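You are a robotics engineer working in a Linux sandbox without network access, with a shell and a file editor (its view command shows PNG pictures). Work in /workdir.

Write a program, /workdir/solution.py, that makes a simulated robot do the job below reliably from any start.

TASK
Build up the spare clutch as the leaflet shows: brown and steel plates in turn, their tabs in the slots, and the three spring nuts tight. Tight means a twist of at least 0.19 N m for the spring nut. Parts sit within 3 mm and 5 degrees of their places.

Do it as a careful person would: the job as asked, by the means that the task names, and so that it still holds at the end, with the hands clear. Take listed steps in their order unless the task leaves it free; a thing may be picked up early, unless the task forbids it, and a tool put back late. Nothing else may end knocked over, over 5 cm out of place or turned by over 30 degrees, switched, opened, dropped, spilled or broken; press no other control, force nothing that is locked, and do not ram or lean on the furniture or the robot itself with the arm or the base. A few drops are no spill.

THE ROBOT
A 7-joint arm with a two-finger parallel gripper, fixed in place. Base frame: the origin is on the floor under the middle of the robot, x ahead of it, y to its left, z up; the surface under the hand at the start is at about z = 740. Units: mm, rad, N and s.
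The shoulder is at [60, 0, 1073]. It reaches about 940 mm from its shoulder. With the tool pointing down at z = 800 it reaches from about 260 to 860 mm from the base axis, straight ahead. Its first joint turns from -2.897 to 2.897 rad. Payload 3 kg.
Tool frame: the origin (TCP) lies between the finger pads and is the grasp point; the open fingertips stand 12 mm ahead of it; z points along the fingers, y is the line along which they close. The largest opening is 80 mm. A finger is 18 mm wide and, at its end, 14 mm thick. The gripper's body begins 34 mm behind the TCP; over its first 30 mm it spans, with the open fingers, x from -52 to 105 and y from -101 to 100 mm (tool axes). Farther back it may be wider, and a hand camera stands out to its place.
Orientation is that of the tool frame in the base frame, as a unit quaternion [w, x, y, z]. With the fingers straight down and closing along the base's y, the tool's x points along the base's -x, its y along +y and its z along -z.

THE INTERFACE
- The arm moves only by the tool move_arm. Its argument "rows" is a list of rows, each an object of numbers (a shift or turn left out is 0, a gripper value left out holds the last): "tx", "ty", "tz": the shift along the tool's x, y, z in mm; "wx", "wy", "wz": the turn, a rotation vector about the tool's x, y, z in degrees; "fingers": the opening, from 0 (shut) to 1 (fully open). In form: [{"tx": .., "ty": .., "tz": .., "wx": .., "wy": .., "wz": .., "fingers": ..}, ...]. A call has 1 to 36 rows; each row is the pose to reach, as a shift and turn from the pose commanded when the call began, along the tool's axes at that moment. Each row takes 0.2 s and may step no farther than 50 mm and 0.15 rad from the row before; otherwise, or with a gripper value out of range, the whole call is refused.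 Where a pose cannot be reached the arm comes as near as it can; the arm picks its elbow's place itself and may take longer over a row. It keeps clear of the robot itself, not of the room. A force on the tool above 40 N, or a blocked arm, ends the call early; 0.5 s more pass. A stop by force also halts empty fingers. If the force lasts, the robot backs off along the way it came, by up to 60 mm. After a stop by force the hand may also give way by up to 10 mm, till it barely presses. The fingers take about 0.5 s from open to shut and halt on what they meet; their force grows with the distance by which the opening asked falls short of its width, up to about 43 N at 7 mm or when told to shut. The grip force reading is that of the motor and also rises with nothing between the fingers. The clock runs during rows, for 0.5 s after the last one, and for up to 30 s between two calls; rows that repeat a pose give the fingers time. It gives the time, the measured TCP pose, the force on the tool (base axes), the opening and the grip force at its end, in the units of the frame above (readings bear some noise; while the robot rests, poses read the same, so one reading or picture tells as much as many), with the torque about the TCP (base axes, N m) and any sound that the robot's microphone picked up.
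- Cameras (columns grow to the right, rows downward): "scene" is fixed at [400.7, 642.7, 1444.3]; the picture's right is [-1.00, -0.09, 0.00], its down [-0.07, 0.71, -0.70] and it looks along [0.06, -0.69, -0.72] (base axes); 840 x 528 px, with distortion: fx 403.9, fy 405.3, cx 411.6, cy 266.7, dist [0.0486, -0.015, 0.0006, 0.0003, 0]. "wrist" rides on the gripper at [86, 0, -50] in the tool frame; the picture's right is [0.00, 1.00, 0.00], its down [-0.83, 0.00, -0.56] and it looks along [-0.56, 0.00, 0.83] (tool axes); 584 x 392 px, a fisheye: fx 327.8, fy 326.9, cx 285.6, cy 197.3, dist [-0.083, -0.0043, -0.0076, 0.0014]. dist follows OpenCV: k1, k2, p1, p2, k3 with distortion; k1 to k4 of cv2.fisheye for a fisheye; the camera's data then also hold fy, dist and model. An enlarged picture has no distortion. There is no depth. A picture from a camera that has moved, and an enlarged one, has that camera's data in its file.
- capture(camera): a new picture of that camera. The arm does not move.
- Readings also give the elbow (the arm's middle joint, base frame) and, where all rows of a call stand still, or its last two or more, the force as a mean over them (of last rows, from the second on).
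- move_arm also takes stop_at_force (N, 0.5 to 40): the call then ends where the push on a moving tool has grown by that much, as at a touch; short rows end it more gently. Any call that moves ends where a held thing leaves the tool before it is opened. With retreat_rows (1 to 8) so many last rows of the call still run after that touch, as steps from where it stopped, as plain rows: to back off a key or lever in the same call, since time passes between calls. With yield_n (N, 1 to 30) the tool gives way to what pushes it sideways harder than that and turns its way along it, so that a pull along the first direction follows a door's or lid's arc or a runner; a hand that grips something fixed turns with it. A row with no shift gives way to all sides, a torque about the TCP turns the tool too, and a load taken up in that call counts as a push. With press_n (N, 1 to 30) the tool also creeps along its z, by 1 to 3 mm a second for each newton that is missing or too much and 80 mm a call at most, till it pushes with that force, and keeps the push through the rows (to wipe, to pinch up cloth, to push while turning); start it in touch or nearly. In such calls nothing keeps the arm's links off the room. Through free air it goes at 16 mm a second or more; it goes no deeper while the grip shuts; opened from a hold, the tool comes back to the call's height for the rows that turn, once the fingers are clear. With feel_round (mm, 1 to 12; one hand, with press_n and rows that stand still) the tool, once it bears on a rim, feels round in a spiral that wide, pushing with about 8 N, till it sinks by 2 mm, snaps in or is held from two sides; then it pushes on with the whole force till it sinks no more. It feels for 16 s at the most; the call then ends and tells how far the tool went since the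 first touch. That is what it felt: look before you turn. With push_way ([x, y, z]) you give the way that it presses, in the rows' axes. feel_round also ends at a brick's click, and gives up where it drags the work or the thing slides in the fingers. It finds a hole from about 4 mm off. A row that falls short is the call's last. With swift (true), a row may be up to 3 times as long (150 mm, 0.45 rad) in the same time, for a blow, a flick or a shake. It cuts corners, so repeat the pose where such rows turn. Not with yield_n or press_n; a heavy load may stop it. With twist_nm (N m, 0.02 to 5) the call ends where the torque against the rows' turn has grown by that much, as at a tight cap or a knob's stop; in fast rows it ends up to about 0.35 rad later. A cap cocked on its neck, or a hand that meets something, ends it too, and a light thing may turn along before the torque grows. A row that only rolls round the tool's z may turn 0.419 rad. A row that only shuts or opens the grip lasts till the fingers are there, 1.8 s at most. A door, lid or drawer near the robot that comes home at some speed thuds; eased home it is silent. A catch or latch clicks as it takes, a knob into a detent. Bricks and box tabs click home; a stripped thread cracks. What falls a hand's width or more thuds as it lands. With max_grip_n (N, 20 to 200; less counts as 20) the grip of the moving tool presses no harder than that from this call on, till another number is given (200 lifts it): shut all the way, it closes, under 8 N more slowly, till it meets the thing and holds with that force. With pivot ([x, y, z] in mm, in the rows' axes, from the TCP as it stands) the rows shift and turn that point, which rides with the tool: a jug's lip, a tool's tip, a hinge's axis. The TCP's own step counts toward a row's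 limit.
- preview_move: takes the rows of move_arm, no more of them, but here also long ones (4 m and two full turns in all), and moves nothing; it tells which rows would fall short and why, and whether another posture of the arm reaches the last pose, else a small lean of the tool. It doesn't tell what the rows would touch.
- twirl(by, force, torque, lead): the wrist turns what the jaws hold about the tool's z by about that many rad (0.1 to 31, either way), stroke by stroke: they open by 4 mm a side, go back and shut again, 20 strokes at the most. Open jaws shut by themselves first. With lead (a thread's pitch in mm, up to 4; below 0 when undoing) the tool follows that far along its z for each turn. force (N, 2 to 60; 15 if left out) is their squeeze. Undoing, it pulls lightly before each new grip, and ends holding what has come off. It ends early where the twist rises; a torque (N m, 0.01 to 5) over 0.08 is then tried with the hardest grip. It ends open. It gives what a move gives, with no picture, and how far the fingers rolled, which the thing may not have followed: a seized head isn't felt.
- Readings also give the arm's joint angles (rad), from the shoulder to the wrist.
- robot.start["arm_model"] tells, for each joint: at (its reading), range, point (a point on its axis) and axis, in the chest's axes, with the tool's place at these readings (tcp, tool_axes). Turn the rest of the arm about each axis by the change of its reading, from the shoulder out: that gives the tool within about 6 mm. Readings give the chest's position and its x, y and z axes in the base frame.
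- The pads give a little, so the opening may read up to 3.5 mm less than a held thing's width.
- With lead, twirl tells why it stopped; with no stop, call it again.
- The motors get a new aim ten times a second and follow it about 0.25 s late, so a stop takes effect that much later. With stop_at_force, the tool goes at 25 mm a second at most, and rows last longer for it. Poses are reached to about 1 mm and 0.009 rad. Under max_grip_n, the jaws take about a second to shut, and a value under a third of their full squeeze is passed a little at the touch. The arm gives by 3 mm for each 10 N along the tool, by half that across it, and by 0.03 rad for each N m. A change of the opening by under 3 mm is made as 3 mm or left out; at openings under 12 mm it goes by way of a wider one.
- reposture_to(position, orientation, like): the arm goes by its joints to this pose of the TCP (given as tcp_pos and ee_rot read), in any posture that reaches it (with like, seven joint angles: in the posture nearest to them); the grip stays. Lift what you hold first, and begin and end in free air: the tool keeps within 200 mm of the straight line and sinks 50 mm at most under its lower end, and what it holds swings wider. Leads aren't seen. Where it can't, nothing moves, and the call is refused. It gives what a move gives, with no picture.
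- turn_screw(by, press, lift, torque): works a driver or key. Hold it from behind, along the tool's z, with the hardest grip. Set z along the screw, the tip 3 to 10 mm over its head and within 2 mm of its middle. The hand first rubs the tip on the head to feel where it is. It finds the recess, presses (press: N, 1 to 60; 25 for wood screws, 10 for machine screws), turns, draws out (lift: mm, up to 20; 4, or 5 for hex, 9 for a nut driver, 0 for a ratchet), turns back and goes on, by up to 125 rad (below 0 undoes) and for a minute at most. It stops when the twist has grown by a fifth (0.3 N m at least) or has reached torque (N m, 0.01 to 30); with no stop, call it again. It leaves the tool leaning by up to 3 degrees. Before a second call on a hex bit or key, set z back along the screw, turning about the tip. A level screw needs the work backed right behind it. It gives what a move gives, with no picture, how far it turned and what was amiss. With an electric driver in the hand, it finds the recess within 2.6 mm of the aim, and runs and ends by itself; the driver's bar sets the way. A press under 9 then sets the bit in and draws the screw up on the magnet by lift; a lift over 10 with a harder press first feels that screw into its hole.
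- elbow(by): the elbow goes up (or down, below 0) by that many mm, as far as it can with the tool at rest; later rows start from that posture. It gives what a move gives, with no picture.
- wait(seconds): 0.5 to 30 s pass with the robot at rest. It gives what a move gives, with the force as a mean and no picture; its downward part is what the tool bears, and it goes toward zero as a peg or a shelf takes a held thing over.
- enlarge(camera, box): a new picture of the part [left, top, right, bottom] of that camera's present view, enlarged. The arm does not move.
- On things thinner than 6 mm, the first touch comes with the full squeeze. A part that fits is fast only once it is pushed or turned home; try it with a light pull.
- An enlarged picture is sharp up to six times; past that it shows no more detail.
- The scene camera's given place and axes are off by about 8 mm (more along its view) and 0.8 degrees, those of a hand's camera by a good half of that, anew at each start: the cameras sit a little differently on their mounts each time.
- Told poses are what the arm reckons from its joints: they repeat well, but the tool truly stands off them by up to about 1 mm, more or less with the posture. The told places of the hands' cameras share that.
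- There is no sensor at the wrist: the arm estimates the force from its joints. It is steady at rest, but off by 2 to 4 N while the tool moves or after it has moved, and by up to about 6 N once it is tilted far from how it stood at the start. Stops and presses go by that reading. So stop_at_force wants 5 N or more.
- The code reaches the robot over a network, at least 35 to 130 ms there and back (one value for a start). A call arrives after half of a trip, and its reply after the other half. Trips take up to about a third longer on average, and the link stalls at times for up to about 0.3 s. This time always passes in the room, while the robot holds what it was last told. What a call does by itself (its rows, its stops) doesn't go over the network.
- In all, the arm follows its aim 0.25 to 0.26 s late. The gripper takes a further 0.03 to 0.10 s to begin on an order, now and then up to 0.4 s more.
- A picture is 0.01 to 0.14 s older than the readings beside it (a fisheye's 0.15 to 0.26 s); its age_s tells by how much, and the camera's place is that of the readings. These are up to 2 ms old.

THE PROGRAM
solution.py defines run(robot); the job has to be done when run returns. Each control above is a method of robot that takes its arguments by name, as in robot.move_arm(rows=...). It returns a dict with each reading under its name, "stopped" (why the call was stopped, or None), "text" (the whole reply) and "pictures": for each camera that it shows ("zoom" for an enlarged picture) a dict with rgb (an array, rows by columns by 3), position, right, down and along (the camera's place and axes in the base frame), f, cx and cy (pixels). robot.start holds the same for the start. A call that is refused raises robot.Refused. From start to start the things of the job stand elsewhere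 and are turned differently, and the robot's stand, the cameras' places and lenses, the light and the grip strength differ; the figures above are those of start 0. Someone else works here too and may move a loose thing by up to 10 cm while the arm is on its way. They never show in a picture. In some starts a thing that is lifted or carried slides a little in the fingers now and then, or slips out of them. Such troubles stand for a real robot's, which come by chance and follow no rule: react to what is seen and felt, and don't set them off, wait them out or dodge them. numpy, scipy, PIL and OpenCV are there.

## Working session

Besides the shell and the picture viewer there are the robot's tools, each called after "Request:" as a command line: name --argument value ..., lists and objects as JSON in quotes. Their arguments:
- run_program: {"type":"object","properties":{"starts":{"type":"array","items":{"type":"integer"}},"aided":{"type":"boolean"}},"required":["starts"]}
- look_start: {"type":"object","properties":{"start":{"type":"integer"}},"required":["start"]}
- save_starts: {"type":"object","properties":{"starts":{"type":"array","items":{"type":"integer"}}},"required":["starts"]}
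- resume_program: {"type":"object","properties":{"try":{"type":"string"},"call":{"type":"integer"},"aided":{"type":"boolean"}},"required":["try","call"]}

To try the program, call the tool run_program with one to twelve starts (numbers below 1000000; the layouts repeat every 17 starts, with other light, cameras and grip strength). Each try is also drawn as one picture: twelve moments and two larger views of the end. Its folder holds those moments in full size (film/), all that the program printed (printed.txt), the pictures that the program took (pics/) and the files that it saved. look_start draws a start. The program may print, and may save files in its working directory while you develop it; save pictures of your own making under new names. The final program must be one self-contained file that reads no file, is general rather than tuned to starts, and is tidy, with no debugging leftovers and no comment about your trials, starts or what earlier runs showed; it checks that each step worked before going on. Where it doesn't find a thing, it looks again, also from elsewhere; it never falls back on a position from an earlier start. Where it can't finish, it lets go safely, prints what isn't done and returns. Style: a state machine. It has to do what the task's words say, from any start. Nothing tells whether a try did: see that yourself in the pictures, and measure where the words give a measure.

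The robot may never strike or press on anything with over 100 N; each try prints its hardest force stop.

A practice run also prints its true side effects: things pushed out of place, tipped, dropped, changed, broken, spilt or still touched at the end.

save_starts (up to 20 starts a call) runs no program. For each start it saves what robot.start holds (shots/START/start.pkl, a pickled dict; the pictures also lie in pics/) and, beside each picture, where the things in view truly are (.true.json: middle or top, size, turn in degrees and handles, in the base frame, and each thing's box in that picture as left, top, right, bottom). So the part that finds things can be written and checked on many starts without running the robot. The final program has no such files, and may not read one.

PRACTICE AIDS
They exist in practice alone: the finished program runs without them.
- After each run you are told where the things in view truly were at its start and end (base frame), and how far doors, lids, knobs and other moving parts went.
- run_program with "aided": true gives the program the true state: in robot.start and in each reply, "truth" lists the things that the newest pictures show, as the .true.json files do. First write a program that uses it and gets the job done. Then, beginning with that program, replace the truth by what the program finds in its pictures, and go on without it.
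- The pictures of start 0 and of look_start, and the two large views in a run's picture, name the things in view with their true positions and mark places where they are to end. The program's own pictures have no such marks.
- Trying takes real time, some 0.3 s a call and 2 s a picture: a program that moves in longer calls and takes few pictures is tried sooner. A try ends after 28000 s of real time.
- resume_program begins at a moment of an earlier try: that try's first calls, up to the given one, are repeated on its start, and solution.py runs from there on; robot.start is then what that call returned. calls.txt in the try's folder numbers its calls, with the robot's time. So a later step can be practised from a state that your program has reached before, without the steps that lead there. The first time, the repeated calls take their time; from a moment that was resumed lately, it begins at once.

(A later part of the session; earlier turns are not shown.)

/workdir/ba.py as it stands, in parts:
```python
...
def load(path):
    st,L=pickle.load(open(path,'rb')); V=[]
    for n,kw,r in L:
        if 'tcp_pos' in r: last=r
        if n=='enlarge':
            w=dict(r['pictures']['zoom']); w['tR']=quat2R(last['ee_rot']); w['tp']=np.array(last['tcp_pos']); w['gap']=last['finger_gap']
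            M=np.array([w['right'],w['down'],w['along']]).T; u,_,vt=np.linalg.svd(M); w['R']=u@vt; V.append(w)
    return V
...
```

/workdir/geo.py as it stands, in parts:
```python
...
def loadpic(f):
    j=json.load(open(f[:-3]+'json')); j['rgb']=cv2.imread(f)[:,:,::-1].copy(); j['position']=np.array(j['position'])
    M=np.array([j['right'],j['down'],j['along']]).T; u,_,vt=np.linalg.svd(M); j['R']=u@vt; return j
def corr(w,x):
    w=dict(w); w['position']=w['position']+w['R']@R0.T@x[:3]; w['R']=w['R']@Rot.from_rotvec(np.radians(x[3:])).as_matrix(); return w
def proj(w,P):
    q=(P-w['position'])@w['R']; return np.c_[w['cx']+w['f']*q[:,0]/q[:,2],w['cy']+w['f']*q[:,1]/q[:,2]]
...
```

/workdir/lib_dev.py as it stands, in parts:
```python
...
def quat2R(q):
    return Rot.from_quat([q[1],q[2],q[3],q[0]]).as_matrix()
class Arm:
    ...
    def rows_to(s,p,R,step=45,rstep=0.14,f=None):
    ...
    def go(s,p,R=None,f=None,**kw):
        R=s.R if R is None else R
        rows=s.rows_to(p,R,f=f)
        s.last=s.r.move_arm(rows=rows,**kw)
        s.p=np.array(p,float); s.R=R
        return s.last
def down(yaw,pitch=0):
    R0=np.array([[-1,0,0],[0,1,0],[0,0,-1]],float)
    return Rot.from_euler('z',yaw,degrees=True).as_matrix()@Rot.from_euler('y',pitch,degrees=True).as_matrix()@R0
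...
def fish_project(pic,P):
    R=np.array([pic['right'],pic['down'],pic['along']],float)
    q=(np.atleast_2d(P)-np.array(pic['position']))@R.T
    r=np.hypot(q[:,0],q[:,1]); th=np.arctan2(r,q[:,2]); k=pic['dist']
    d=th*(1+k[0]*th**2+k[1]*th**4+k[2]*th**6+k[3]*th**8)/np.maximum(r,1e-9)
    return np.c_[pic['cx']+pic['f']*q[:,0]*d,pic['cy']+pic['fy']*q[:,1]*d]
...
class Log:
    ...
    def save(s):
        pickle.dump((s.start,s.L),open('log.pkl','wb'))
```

View /workdir/tmp/m.png

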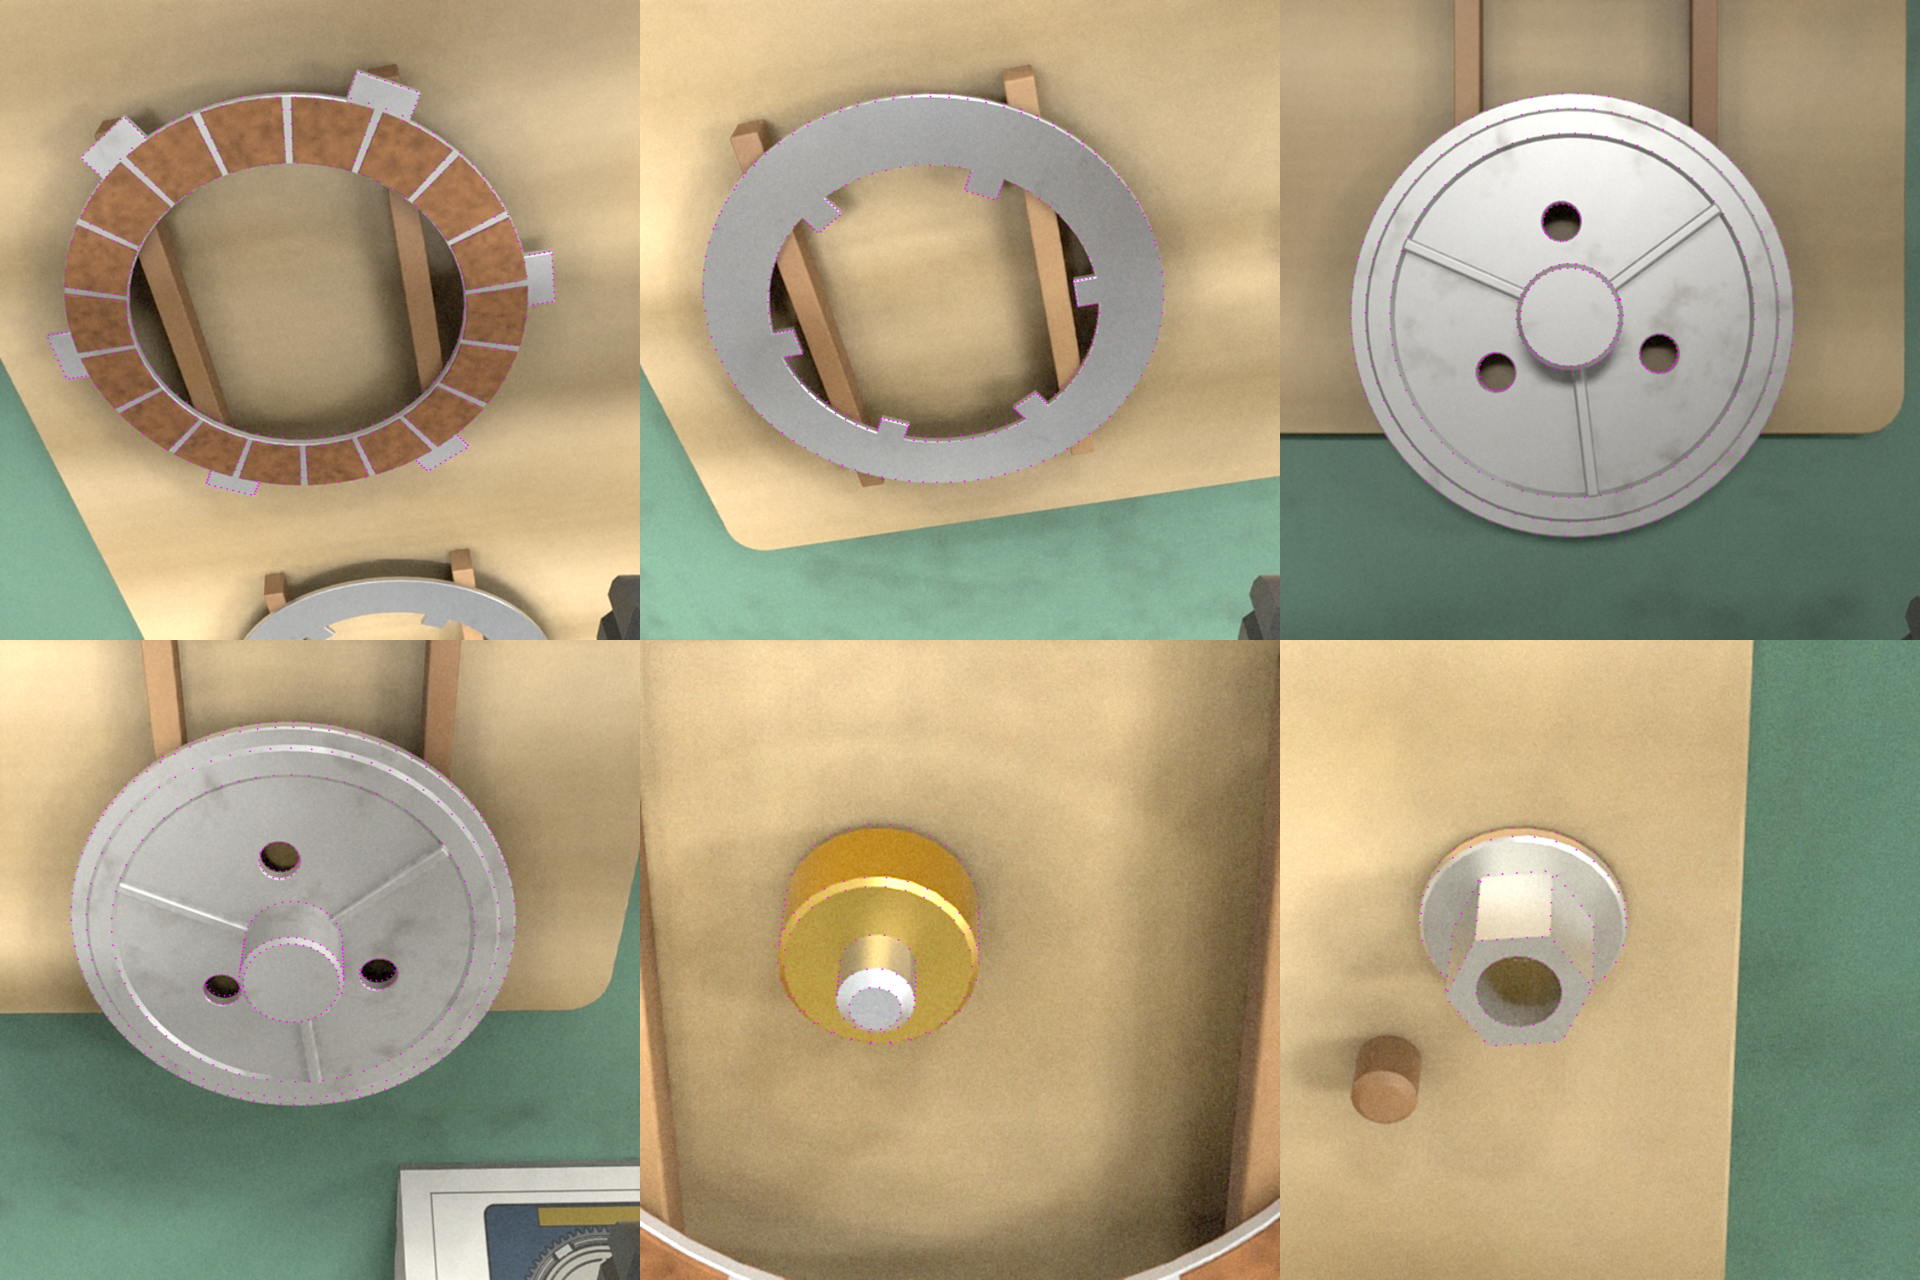

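```bash
cd /workdir; python3 - <<'EOF'
s=open('lib_dev.py').read()
s=s.replace("""        rows=s.rows_to(p,R,f=f)
""","""        s.p=np.array(s.last['tcp_pos']); s.R=quat2R(s.last['ee_rot'])
        rows=s.rows_to(p,R,f=f)
""")
open('lib_dev.py','w').write(s)
EOF
cat lib_dev.py > solution.py; cat >> solution.py <<'EOF'
def szoom(a,P,rad):
    c=a.r.start['pictures']['scene']; R=np.array([c['right'],c['down'],c['along']]); q=R@(np.array(P)-c['position'])
    u=c['cx']+c['f']*q[0]/q[2]; v=c['cy']+c['f']*q[1]/q[2]; h=c['f']*rad/q[2]
    a.r.enlarge(camera='scene',box=[int(u-1.6*h),max(0,int(v-h)),int(u+1.6*h),int(v+h)])
def run(robot):
    robot=Log(robot)
    a=Arm(robot)
    P=np.array([430,100,900.])
    rx=lambda d:Rot.from_euler('x',d,degrees=True).as_matrix()
    a.go(P+[0,0,100],down(0))
    for y in (0,45,90,-45,-90):
        a.go(P,rx(40)@down(y)); a.last=robot.wait(seconds=0.5); szoom(a,P+a.R@[0,0,-100],150)
    a.go(P,down(0))
    for y in (0,90):
        a.go(P,down(y)); a.last=robot.wait(seconds=0.5); szoom(a,P+a.R@[0,0,-100],150)
    szoom(a,[573,-10,790],90)
    szoom(a,[820,43,870],220)
    robot.save()
EOF
```

```text
(no output)
```

Request:
run_program --starts '[0]' --aided true

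```text
start 0: the program ran to its end; ended at 28 s after 25 calls; force stops 0; side effects: none; picture: runs/008_start0/film.png
truly, at the start (base frame, mm): clutch basket middle [573.0, -10.0, 785.0], turned -180.0 degrees; brown friction plate middle [405.0, 203.0, 758.0], turned -79.0 degrees; steel clutch plate middle [376.0, 347.0, 758.0], turned -79.0 degrees; brown friction plate middle [520.0, 375.0, 758.0], turned -79.0 degrees; steel clutch plate middle [548.0, 232.0, 758.0], turned -79.0 degrees; brown friction plate middle [590.0, -343.0, 758.0], turned -90.0 degrees; clutch pusher middle [591.0, -349.0, 756.0], turned -95.0 degrees; pressure plate middle [636.0, -199.0, 767.0], turned 97.0 degrees; red clutch spring middle [367.0, -141.0, 758.0], turned 73.0 degrees; red clutch spring middle [513.0, -133.0, 758.0], turned -79.0 degrees; red clutch spring middle [523.0, -428.0, 749.0], turned 24.0 degrees; spring nut middle [428.0, -136.0, 754.0], turned -56.0 degrees; spring nut middle [466.0, -359.0, 754.0], turned 66.0 degrees; spring nut middle [450.0, -210.0, 754.0], turned 104.0 degrees; clutch plate board middle [462.0, 289.0, 748.0], turned -79.0 degrees
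truly, at the end (base frame, mm): clutch basket middle [573.0, -10.0, 785.0], turned -180.0 degrees; brown friction plate middle [405.0, 203.0, 758.0], turned -79.0 degrees; steel clutch plate middle [376.0, 347.0, 758.0], turned -79.0 degrees; brown friction plate middle [520.0, 375.0, 758.0], turned -79.0 degrees; steel clutch plate middle [548.0, 232.0, 758.0], turned -79.0 degrees; brown friction plate middle [590.0, -343.0, 758.0], turned -90.0 degrees; clutch pusher middle [591.0, -349.0, 756.0], turned -95.0 degrees; pressure plate middle [636.0, -199.0, 767.0], turned 97.0 degrees; clutch plate board middle [462.0, 289.0, 748.0], turned -79.0 degrees; clutch leaflet middle [822.0, 43.0, 873.0], turned -89.0 degrees; clutch spring board middle [515.0, -268.0, 750.0], turned -90.0 degrees
```

```bash
cd /workdir; python3 - <<'EOF'
from fitdev import *
V=load('runs/008_start0/log.pkl')
# align scene camera on the finger tips by a shift of the principal point is done by eye; draw a grid in the tool's xz / yz planes
ims=[]
for i,ax in ((0,0),(2,1)):
    w=V[i]; s=3
    u=np.arange(-150,150,1/s); z=np.arange(-290,30,1/s); U,Z=np.meshgrid(u,z)
    Q=np.zeros(U.shape+(3,)); Q[...,ax]=U; Q[...,2]=Z
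    uv=proj(w,Q.reshape(-1,3)@w['tR'].T+w['tp']).reshape(U.shape+(2,)).astype(np.float32)
    im=cv2.remap(w['rgb'][:,:,::-1].copy(),uv[...,0],uv[...,1],cv2.INTER_CUBIC)
    for k in range(-140,150,20):
        cv2.line(im,((k+150)*s,0),((k+150)*s,2000),(0,200,255) if k else (0,0,255),1); cv2.putText(im,str(k),((k+150)*s+2,12),0,0.4,(255,0,0))
    for k in range(-280,30,20):
        cv2.line(im,(0,(k+290)*s),(2000,(k+290)*s),(0,200,255) if k else (0,0,255),1); cv2.putText(im,str(k),(2,(k+290)*s-2),0,0.4,(255,0,0))
    ims.append(im); print(w['tR'].T@(w['position']-w['tp']))
cv2.imwrite('tmp/m.png',np.hstack(ims))
EOF
```

```text
[ 23.028 765.097 -70.816]
[-765.677   31.332  -67.966]
```

View /workdir/tmp/m.png

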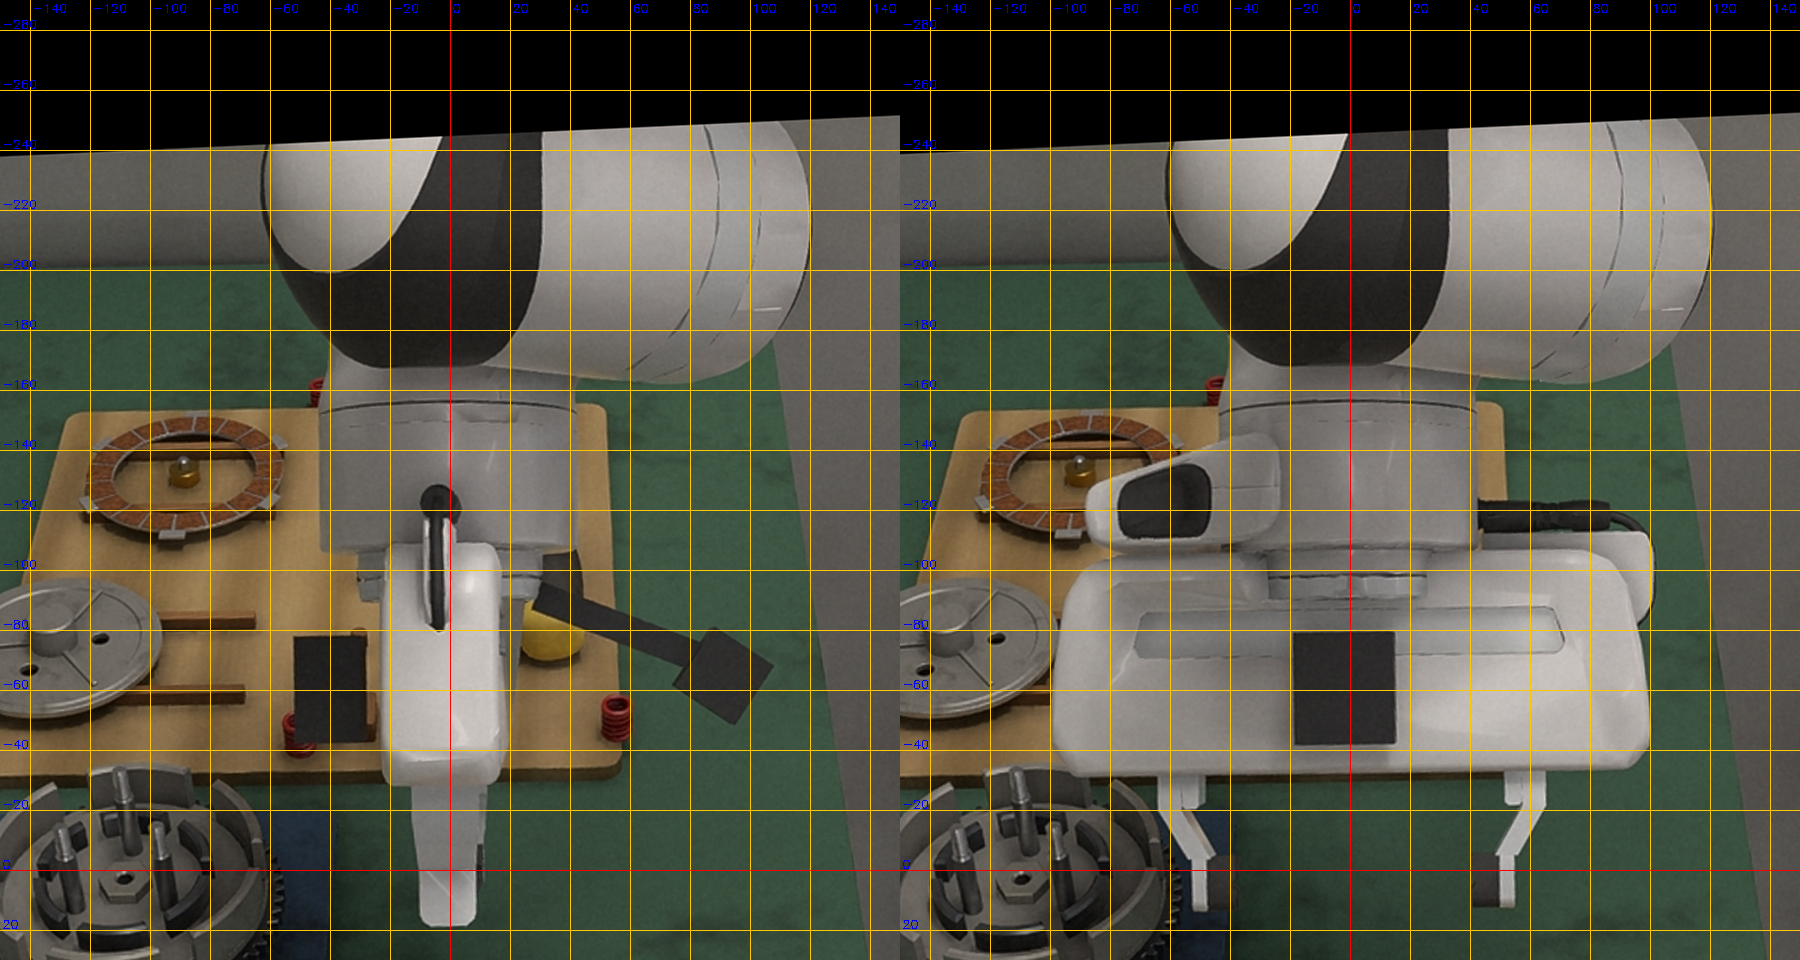

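```bash
cd /workdir; python3 - <<'EOF'
from fitdev import *
Xc=np.array([-0.023,6.191,-2.636,0.107,-0.034,0.298])
w=corr(loadpic('runs/005_start0/pics/065_zoom.png'),Xc)
s=4; u=np.arange(-150,150,1/s); U,Vv=np.meshgrid(u,-u)
Q=np.stack([514.4+Vv,-268.4-U,U*0+749.9],-1)
uv=proj(w,Q.reshape(-1,3)).reshape(U.shape+(2,)).astype(np.float32)
im=cv2.remap(w['rgb'][:,:,::-1].copy(),uv[...,0],uv[...,1],cv2.INTER_CUBIC)
for k in range(-140,150,20):
    cv2.line(im,((k+150)*s,0),((k+150)*s,2000),(255,200,0) if k else (0,0,255),1); cv2.putText(im,str(k),((k+150)*s+2,12),0,0.4,(255,255,255))
    cv2.line(im,(0,(150-k)*s),(2000,(150-k)*s),(255,200,0) if k else (0,0,255),1); cv2.putText(im,str(k),(2,(150-k)*s-2),0,0.4,(255,255,255))
cv2.imwrite('tmp/m.png',im); print(w['position']-[514.4,-268.4,749.9])
EOF
python3 - <<'EOF'
import json,glob,pickle
S={}
for f in glob.glob('/workdir/shots/*/pics/*.true.json'):
    for t in json.load(open(f))['things']: S.setdefault((t['name'],tuple(t['size'])),t)
for k,t in S.items(): print(k,t['foot_top_z'],t['tilt'],{a:b for a,b in t.items() if a not in('name','centre','size','yaw','tilt','foot_top_z','box')})
EOF
```

```text
[-96.1     7.093 391.672]
('clutch basket', (160.0, 160.0, 90.0)) [740.0, 830.0] 0 {}
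('brown friction plate', (115.0, 106.0, 3.0)) [757.0, 760.0] 0 {}
('steel clutch plate', (104.0, 104.0, 2.0)) [757.0, 759.0] 0 {}
('clutch pusher', (16.0, 16.0, 15.0)) [740.0, 755.0] 180 {}
('pressure plate', (103.0, 103.0, 20.0)) [736.0, 785.0] 12 {}
('red clutch spring', (15.0, 15.0, 18.0)) [749.0, 767.0] 0 {}
('spring nut', (17.0, 17.0, 11.0)) [749.0, 760.0] 0 {}
('clutch plate board', (300.0, 300.0, 17.0)) [740.0, 757.0] 0 {}
('yellow nut driver', (229.0, 34.0, 30.0)) [749.0, 779.0] 0 {'handles': [[482.0, 221.0, 764.0]]}
('clutch spring board', (300.0, 300.0, 21.0)) [740.0, 761.0] 0 {}
('clutch leaflet', (420.0, 193.0, 265.0)) [740.0, 1005.0] 0 {}
```

View /workdir/tmp/m.png

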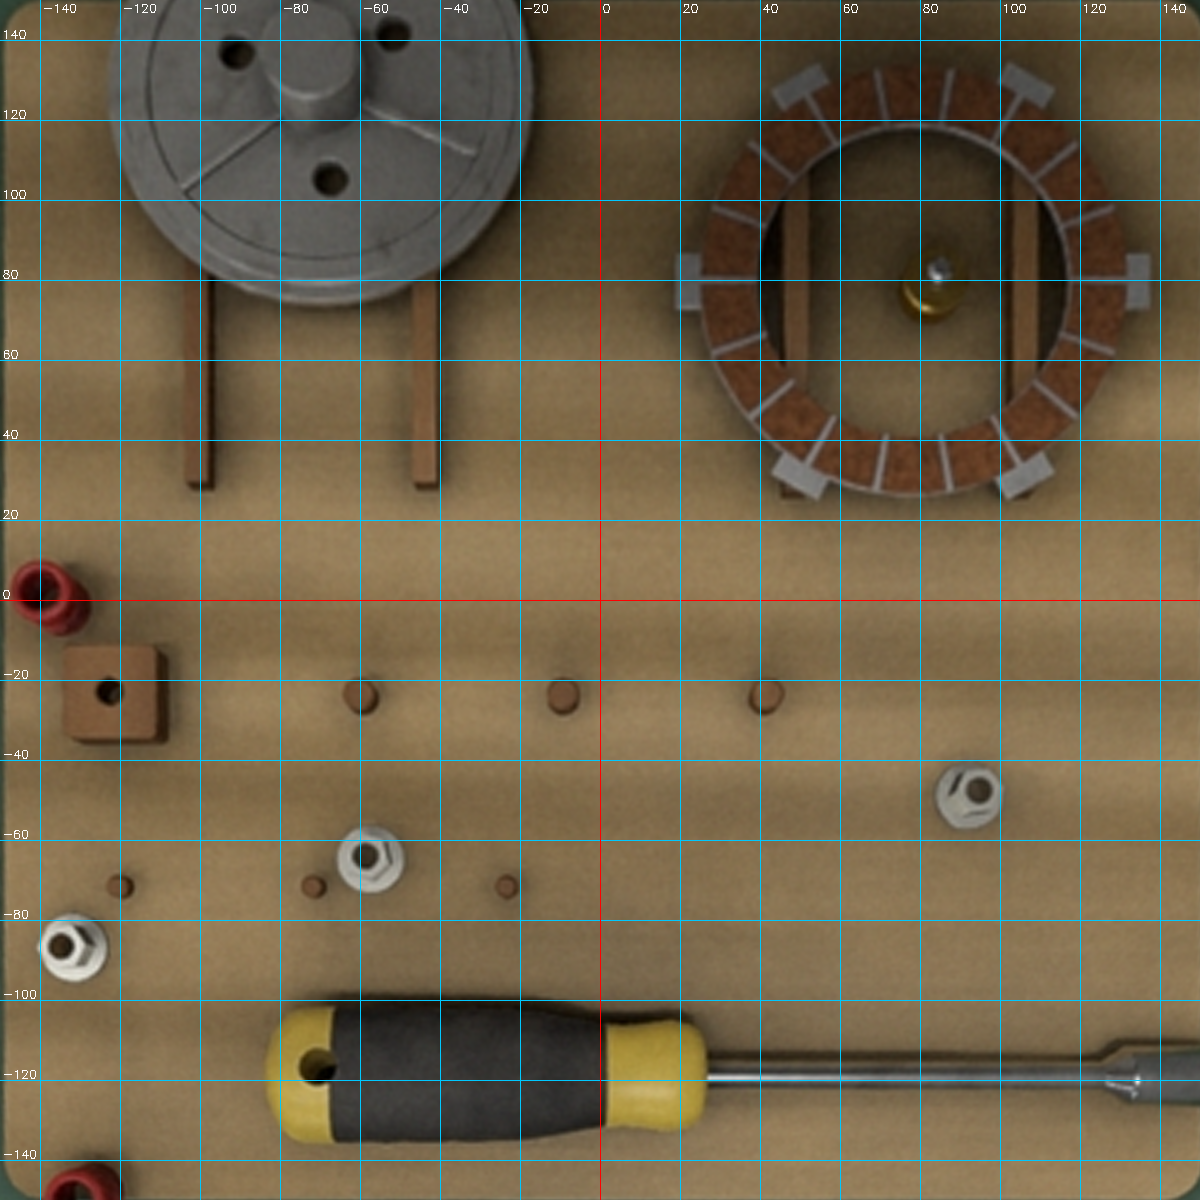

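```bash
cd /workdir; cat > truth.py <<'EOF'
import json,numpy as np
def truth(s):
    T={}
    for c in ('scene','wrist'):
        for t in json.load(open(f'/workdir/shots/{s%17}/pics/000_{c}.true.json'))['things']: T[(t['name'],tuple(t['centre']))]=t
    return list(T.values())
EOF
python3 - <<'EOF'
from fitdev import *
from truth import truth
def P(pic,X):
    if pic['model']=='fisheye': return fish_project(pic,X)
    R=np.array([pic['right'],pic['down'],pic['along']]); q=(X-pic['position'])@R.T; x=q[:,:2]/q[:,2:]; r2=(x*x).sum(1,keepdims=True); k=pic['dist']; x=x*(1+k[0]*r2+k[1]*r2*r2)
    return x*[pic['f'],pic['fy']]+[pic['cx'],pic['cy']]
for s in range(17):
    d=pickle.load(open(f'shots/{s}/start.pkl','rb')); T=truth(s); B=T[0]; br=[t for t in T if t['name'].startswith('brown')]
    Rz=lambda a:Rot.from_euler('z',a,degrees=True).as_matrix()
    c=(np.array(br[0]['centre'])+br[1]['centre'])/2; c[2]=749
    g=np.random.RandomState(0).uniform(-1,1,(200,3))*[1,1,0]
    pts=dict(wood=c+g*20,green=c+(g*[60,12,0]+[0,185,-9])@Rz(br[0]['yaw']).T,blue=np.array(B['centre'])+(np.vstack([g*6+[66*a,66*b,-34] for a in(-1,1) for b in(-1,1)]))@Rz(B['yaw']).T,grey=np.array(B['centre'])+g*35)
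    line=f'{s:2d} '
    for cam in('scene','wrist'):
        pic=d['pictures'][cam]
        for k,X in pts.items():
            uv=P(pic,X).round().astype(int); h,w=pic['rgb'].shape[:2]; ok=(uv>=0).all(1)&(uv[:,0]<w)&(uv[:,1]<h)
            if ok.sum()<20: line+=' '*22; continue
            c3=np.log(pic['rgb'][uv[ok,1],uv[ok,0]]+4.); ch=np.c_[c3[:,0]-c3[:,1],c3[:,2]-c3[:,1]]
            if k=='blue': sel=ch[:,1]>=np.percentile(ch[:,1],60); ch=ch[sel]; c3=c3[sel]
            m=np.median(ch,0); line+=f'{k[:3]} {m[0]:5.2f} {m[1]:5.2f} {np.exp(np.median(c3[:,1])):4.0f}| '
    print(line)
EOF
```

```text
 0 woo  0.21 -0.40  112| gre -0.28 -0.22   85| blu -0.29  0.23   57| gre  0.04 -0.06   65| woo  0.18 -0.37  122| gre -0.34 -0.20   88| blu -0.33  0.27   58| gre  0.00 -0.02   82| 
 1 woo  0.20 -0.39  148| gre -0.23 -0.21  109| blu -0.16  0.17   81| gre  0.05 -0.07  136|                       gre -0.33 -0.23   94| blu -0.29  0.24   66| gre  0.02 -0.06   61| 
 2 woo  0.23 -0.43  138| gre -0.24 -0.26   86| blu -0.24  0.19   75| gre  0.08 -0.10   88| woo  0.21 -0.44  116| gre -0.30 -0.24   74| blu -0.30  0.23   67| gre  0.04 -0.06   70| 
 3 woo  0.26 -0.48  128| gre -0.24 -0.29   92| blu -0.21  0.17   72| gre  0.10 -0.12   92| woo  0.33 -0.55  137| gre -0.18 -0.34   97| blu -0.17  0.14   74| gre  0.17 -0.17   83| 
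 4 woo  0.15 -0.43  150| gre -0.31 -0.28   98| blu -0.24  0.13   94| gre  0.00 -0.10  195| woo  0.25 -0.52  134| gre -0.23 -0.31   86| blu -0.24  0.16   77| gre  0.09 -0.14   78| 
 5 woo  0.29 -0.50  135| gre -0.18 -0.34   91| blu -0.11  0.07   70| gre  0.13 -0.17  127| woo  0.00  0.00    4|                       blu -0.27  0.18   73| gre  0.04 -0.11   85| 
 6 woo  0.19 -0.32  124| gre -0.26 -0.16  111| blu -0.17  0.19   92| gre  0.02 -0.02  199| woo  0.20 -0.39  115| gre -0.33 -0.19  103| blu -0.30  0.26   80| gre  0.02 -0.02   86| 
 7 woo  0.24 -0.51  163| gre -0.24 -0.32  119| blu -0.23  0.14   88| gre  0.09 -0.15  105| woo  0.27 -0.51  145| gre -0.25 -0.33  106| blu -0.21  0.14   84| gre  0.11 -0.15   99| 
 8 woo  0.10 -0.34  146| gre -0.38 -0.16  102| blu -0.30  0.23   88| gre -0.06 -0.01  174| woo  0.30 -0.51  169| gre -0.19 -0.33  111| blu -0.18  0.14   94| gre  0.15 -0.16  102| 
 9 woo  0.24 -0.44  118| gre -0.22 -0.25   94| blu -0.12  0.11   84| gre  0.05 -0.09  161| woo  0.24 -0.47  140| gre -0.27 -0.29  102| blu -0.26  0.18   81| gre  0.06 -0.11   86| 
10 woo  0.26 -0.44  114| gre -0.21 -0.28   82| blu -0.12  0.14   52| gre  0.09 -0.13   68|                       gre -0.26 -0.28   79| blu -0.19  0.18   45| gre  0.09 -0.14   47| 
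11 woo  0.24 -0.42  140| gre -0.25 -0.25   95| blu -0.24  0.22   79| gre  0.08 -0.08   90| woo  0.21 -0.44  126| gre -0.30 -0.24   86| blu -0.29  0.23   73| gre  0.04 -0.07   77| 
12 woo  0.20 -0.46  151| gre -0.29 -0.31   99| blu -0.27  0.13   66| gre  0.04 -0.15   90| woo  0.19 -0.46  143| gre -0.31 -0.29   93| blu -0.27  0.16   72| gre  0.03 -0.13   89| 
13 woo  0.21 -0.41  151| gre -0.27 -0.24  106| blu -0.28  0.21   80| gre  0.05 -0.08   93|                       gre -0.37 -0.21   96| blu -0.35  0.26   66| gre -0.03 -0.04   78| 
14 woo  0.24 -0.45  120| gre -0.28 -0.27  109| blu -0.25  0.20   86| gre  0.05 -0.10   99| woo  0.20 -0.41  126| gre -0.32 -0.25  111| blu -0.32  0.23   87| gre  0.02 -0.07  100| 
15 woo  0.22 -0.41  134| gre -0.27 -0.24   94| blu -0.23  0.21   79| gre  0.06 -0.08   94| woo  0.21 -0.42  175| gre -0.28 -0.26  114| blu -0.27  0.20   93| gre  0.06 -0.09   95| 
16 woo  0.18 -0.36  129| gre -0.29 -0.20  106| blu -0.26  0.22   81| gre  0.01 -0.05  118| woo  0.23 -0.43  117| gre -0.29 -0.26   89| blu -0.26  0.21   69| gre  0.06 -0.08   76| 
```

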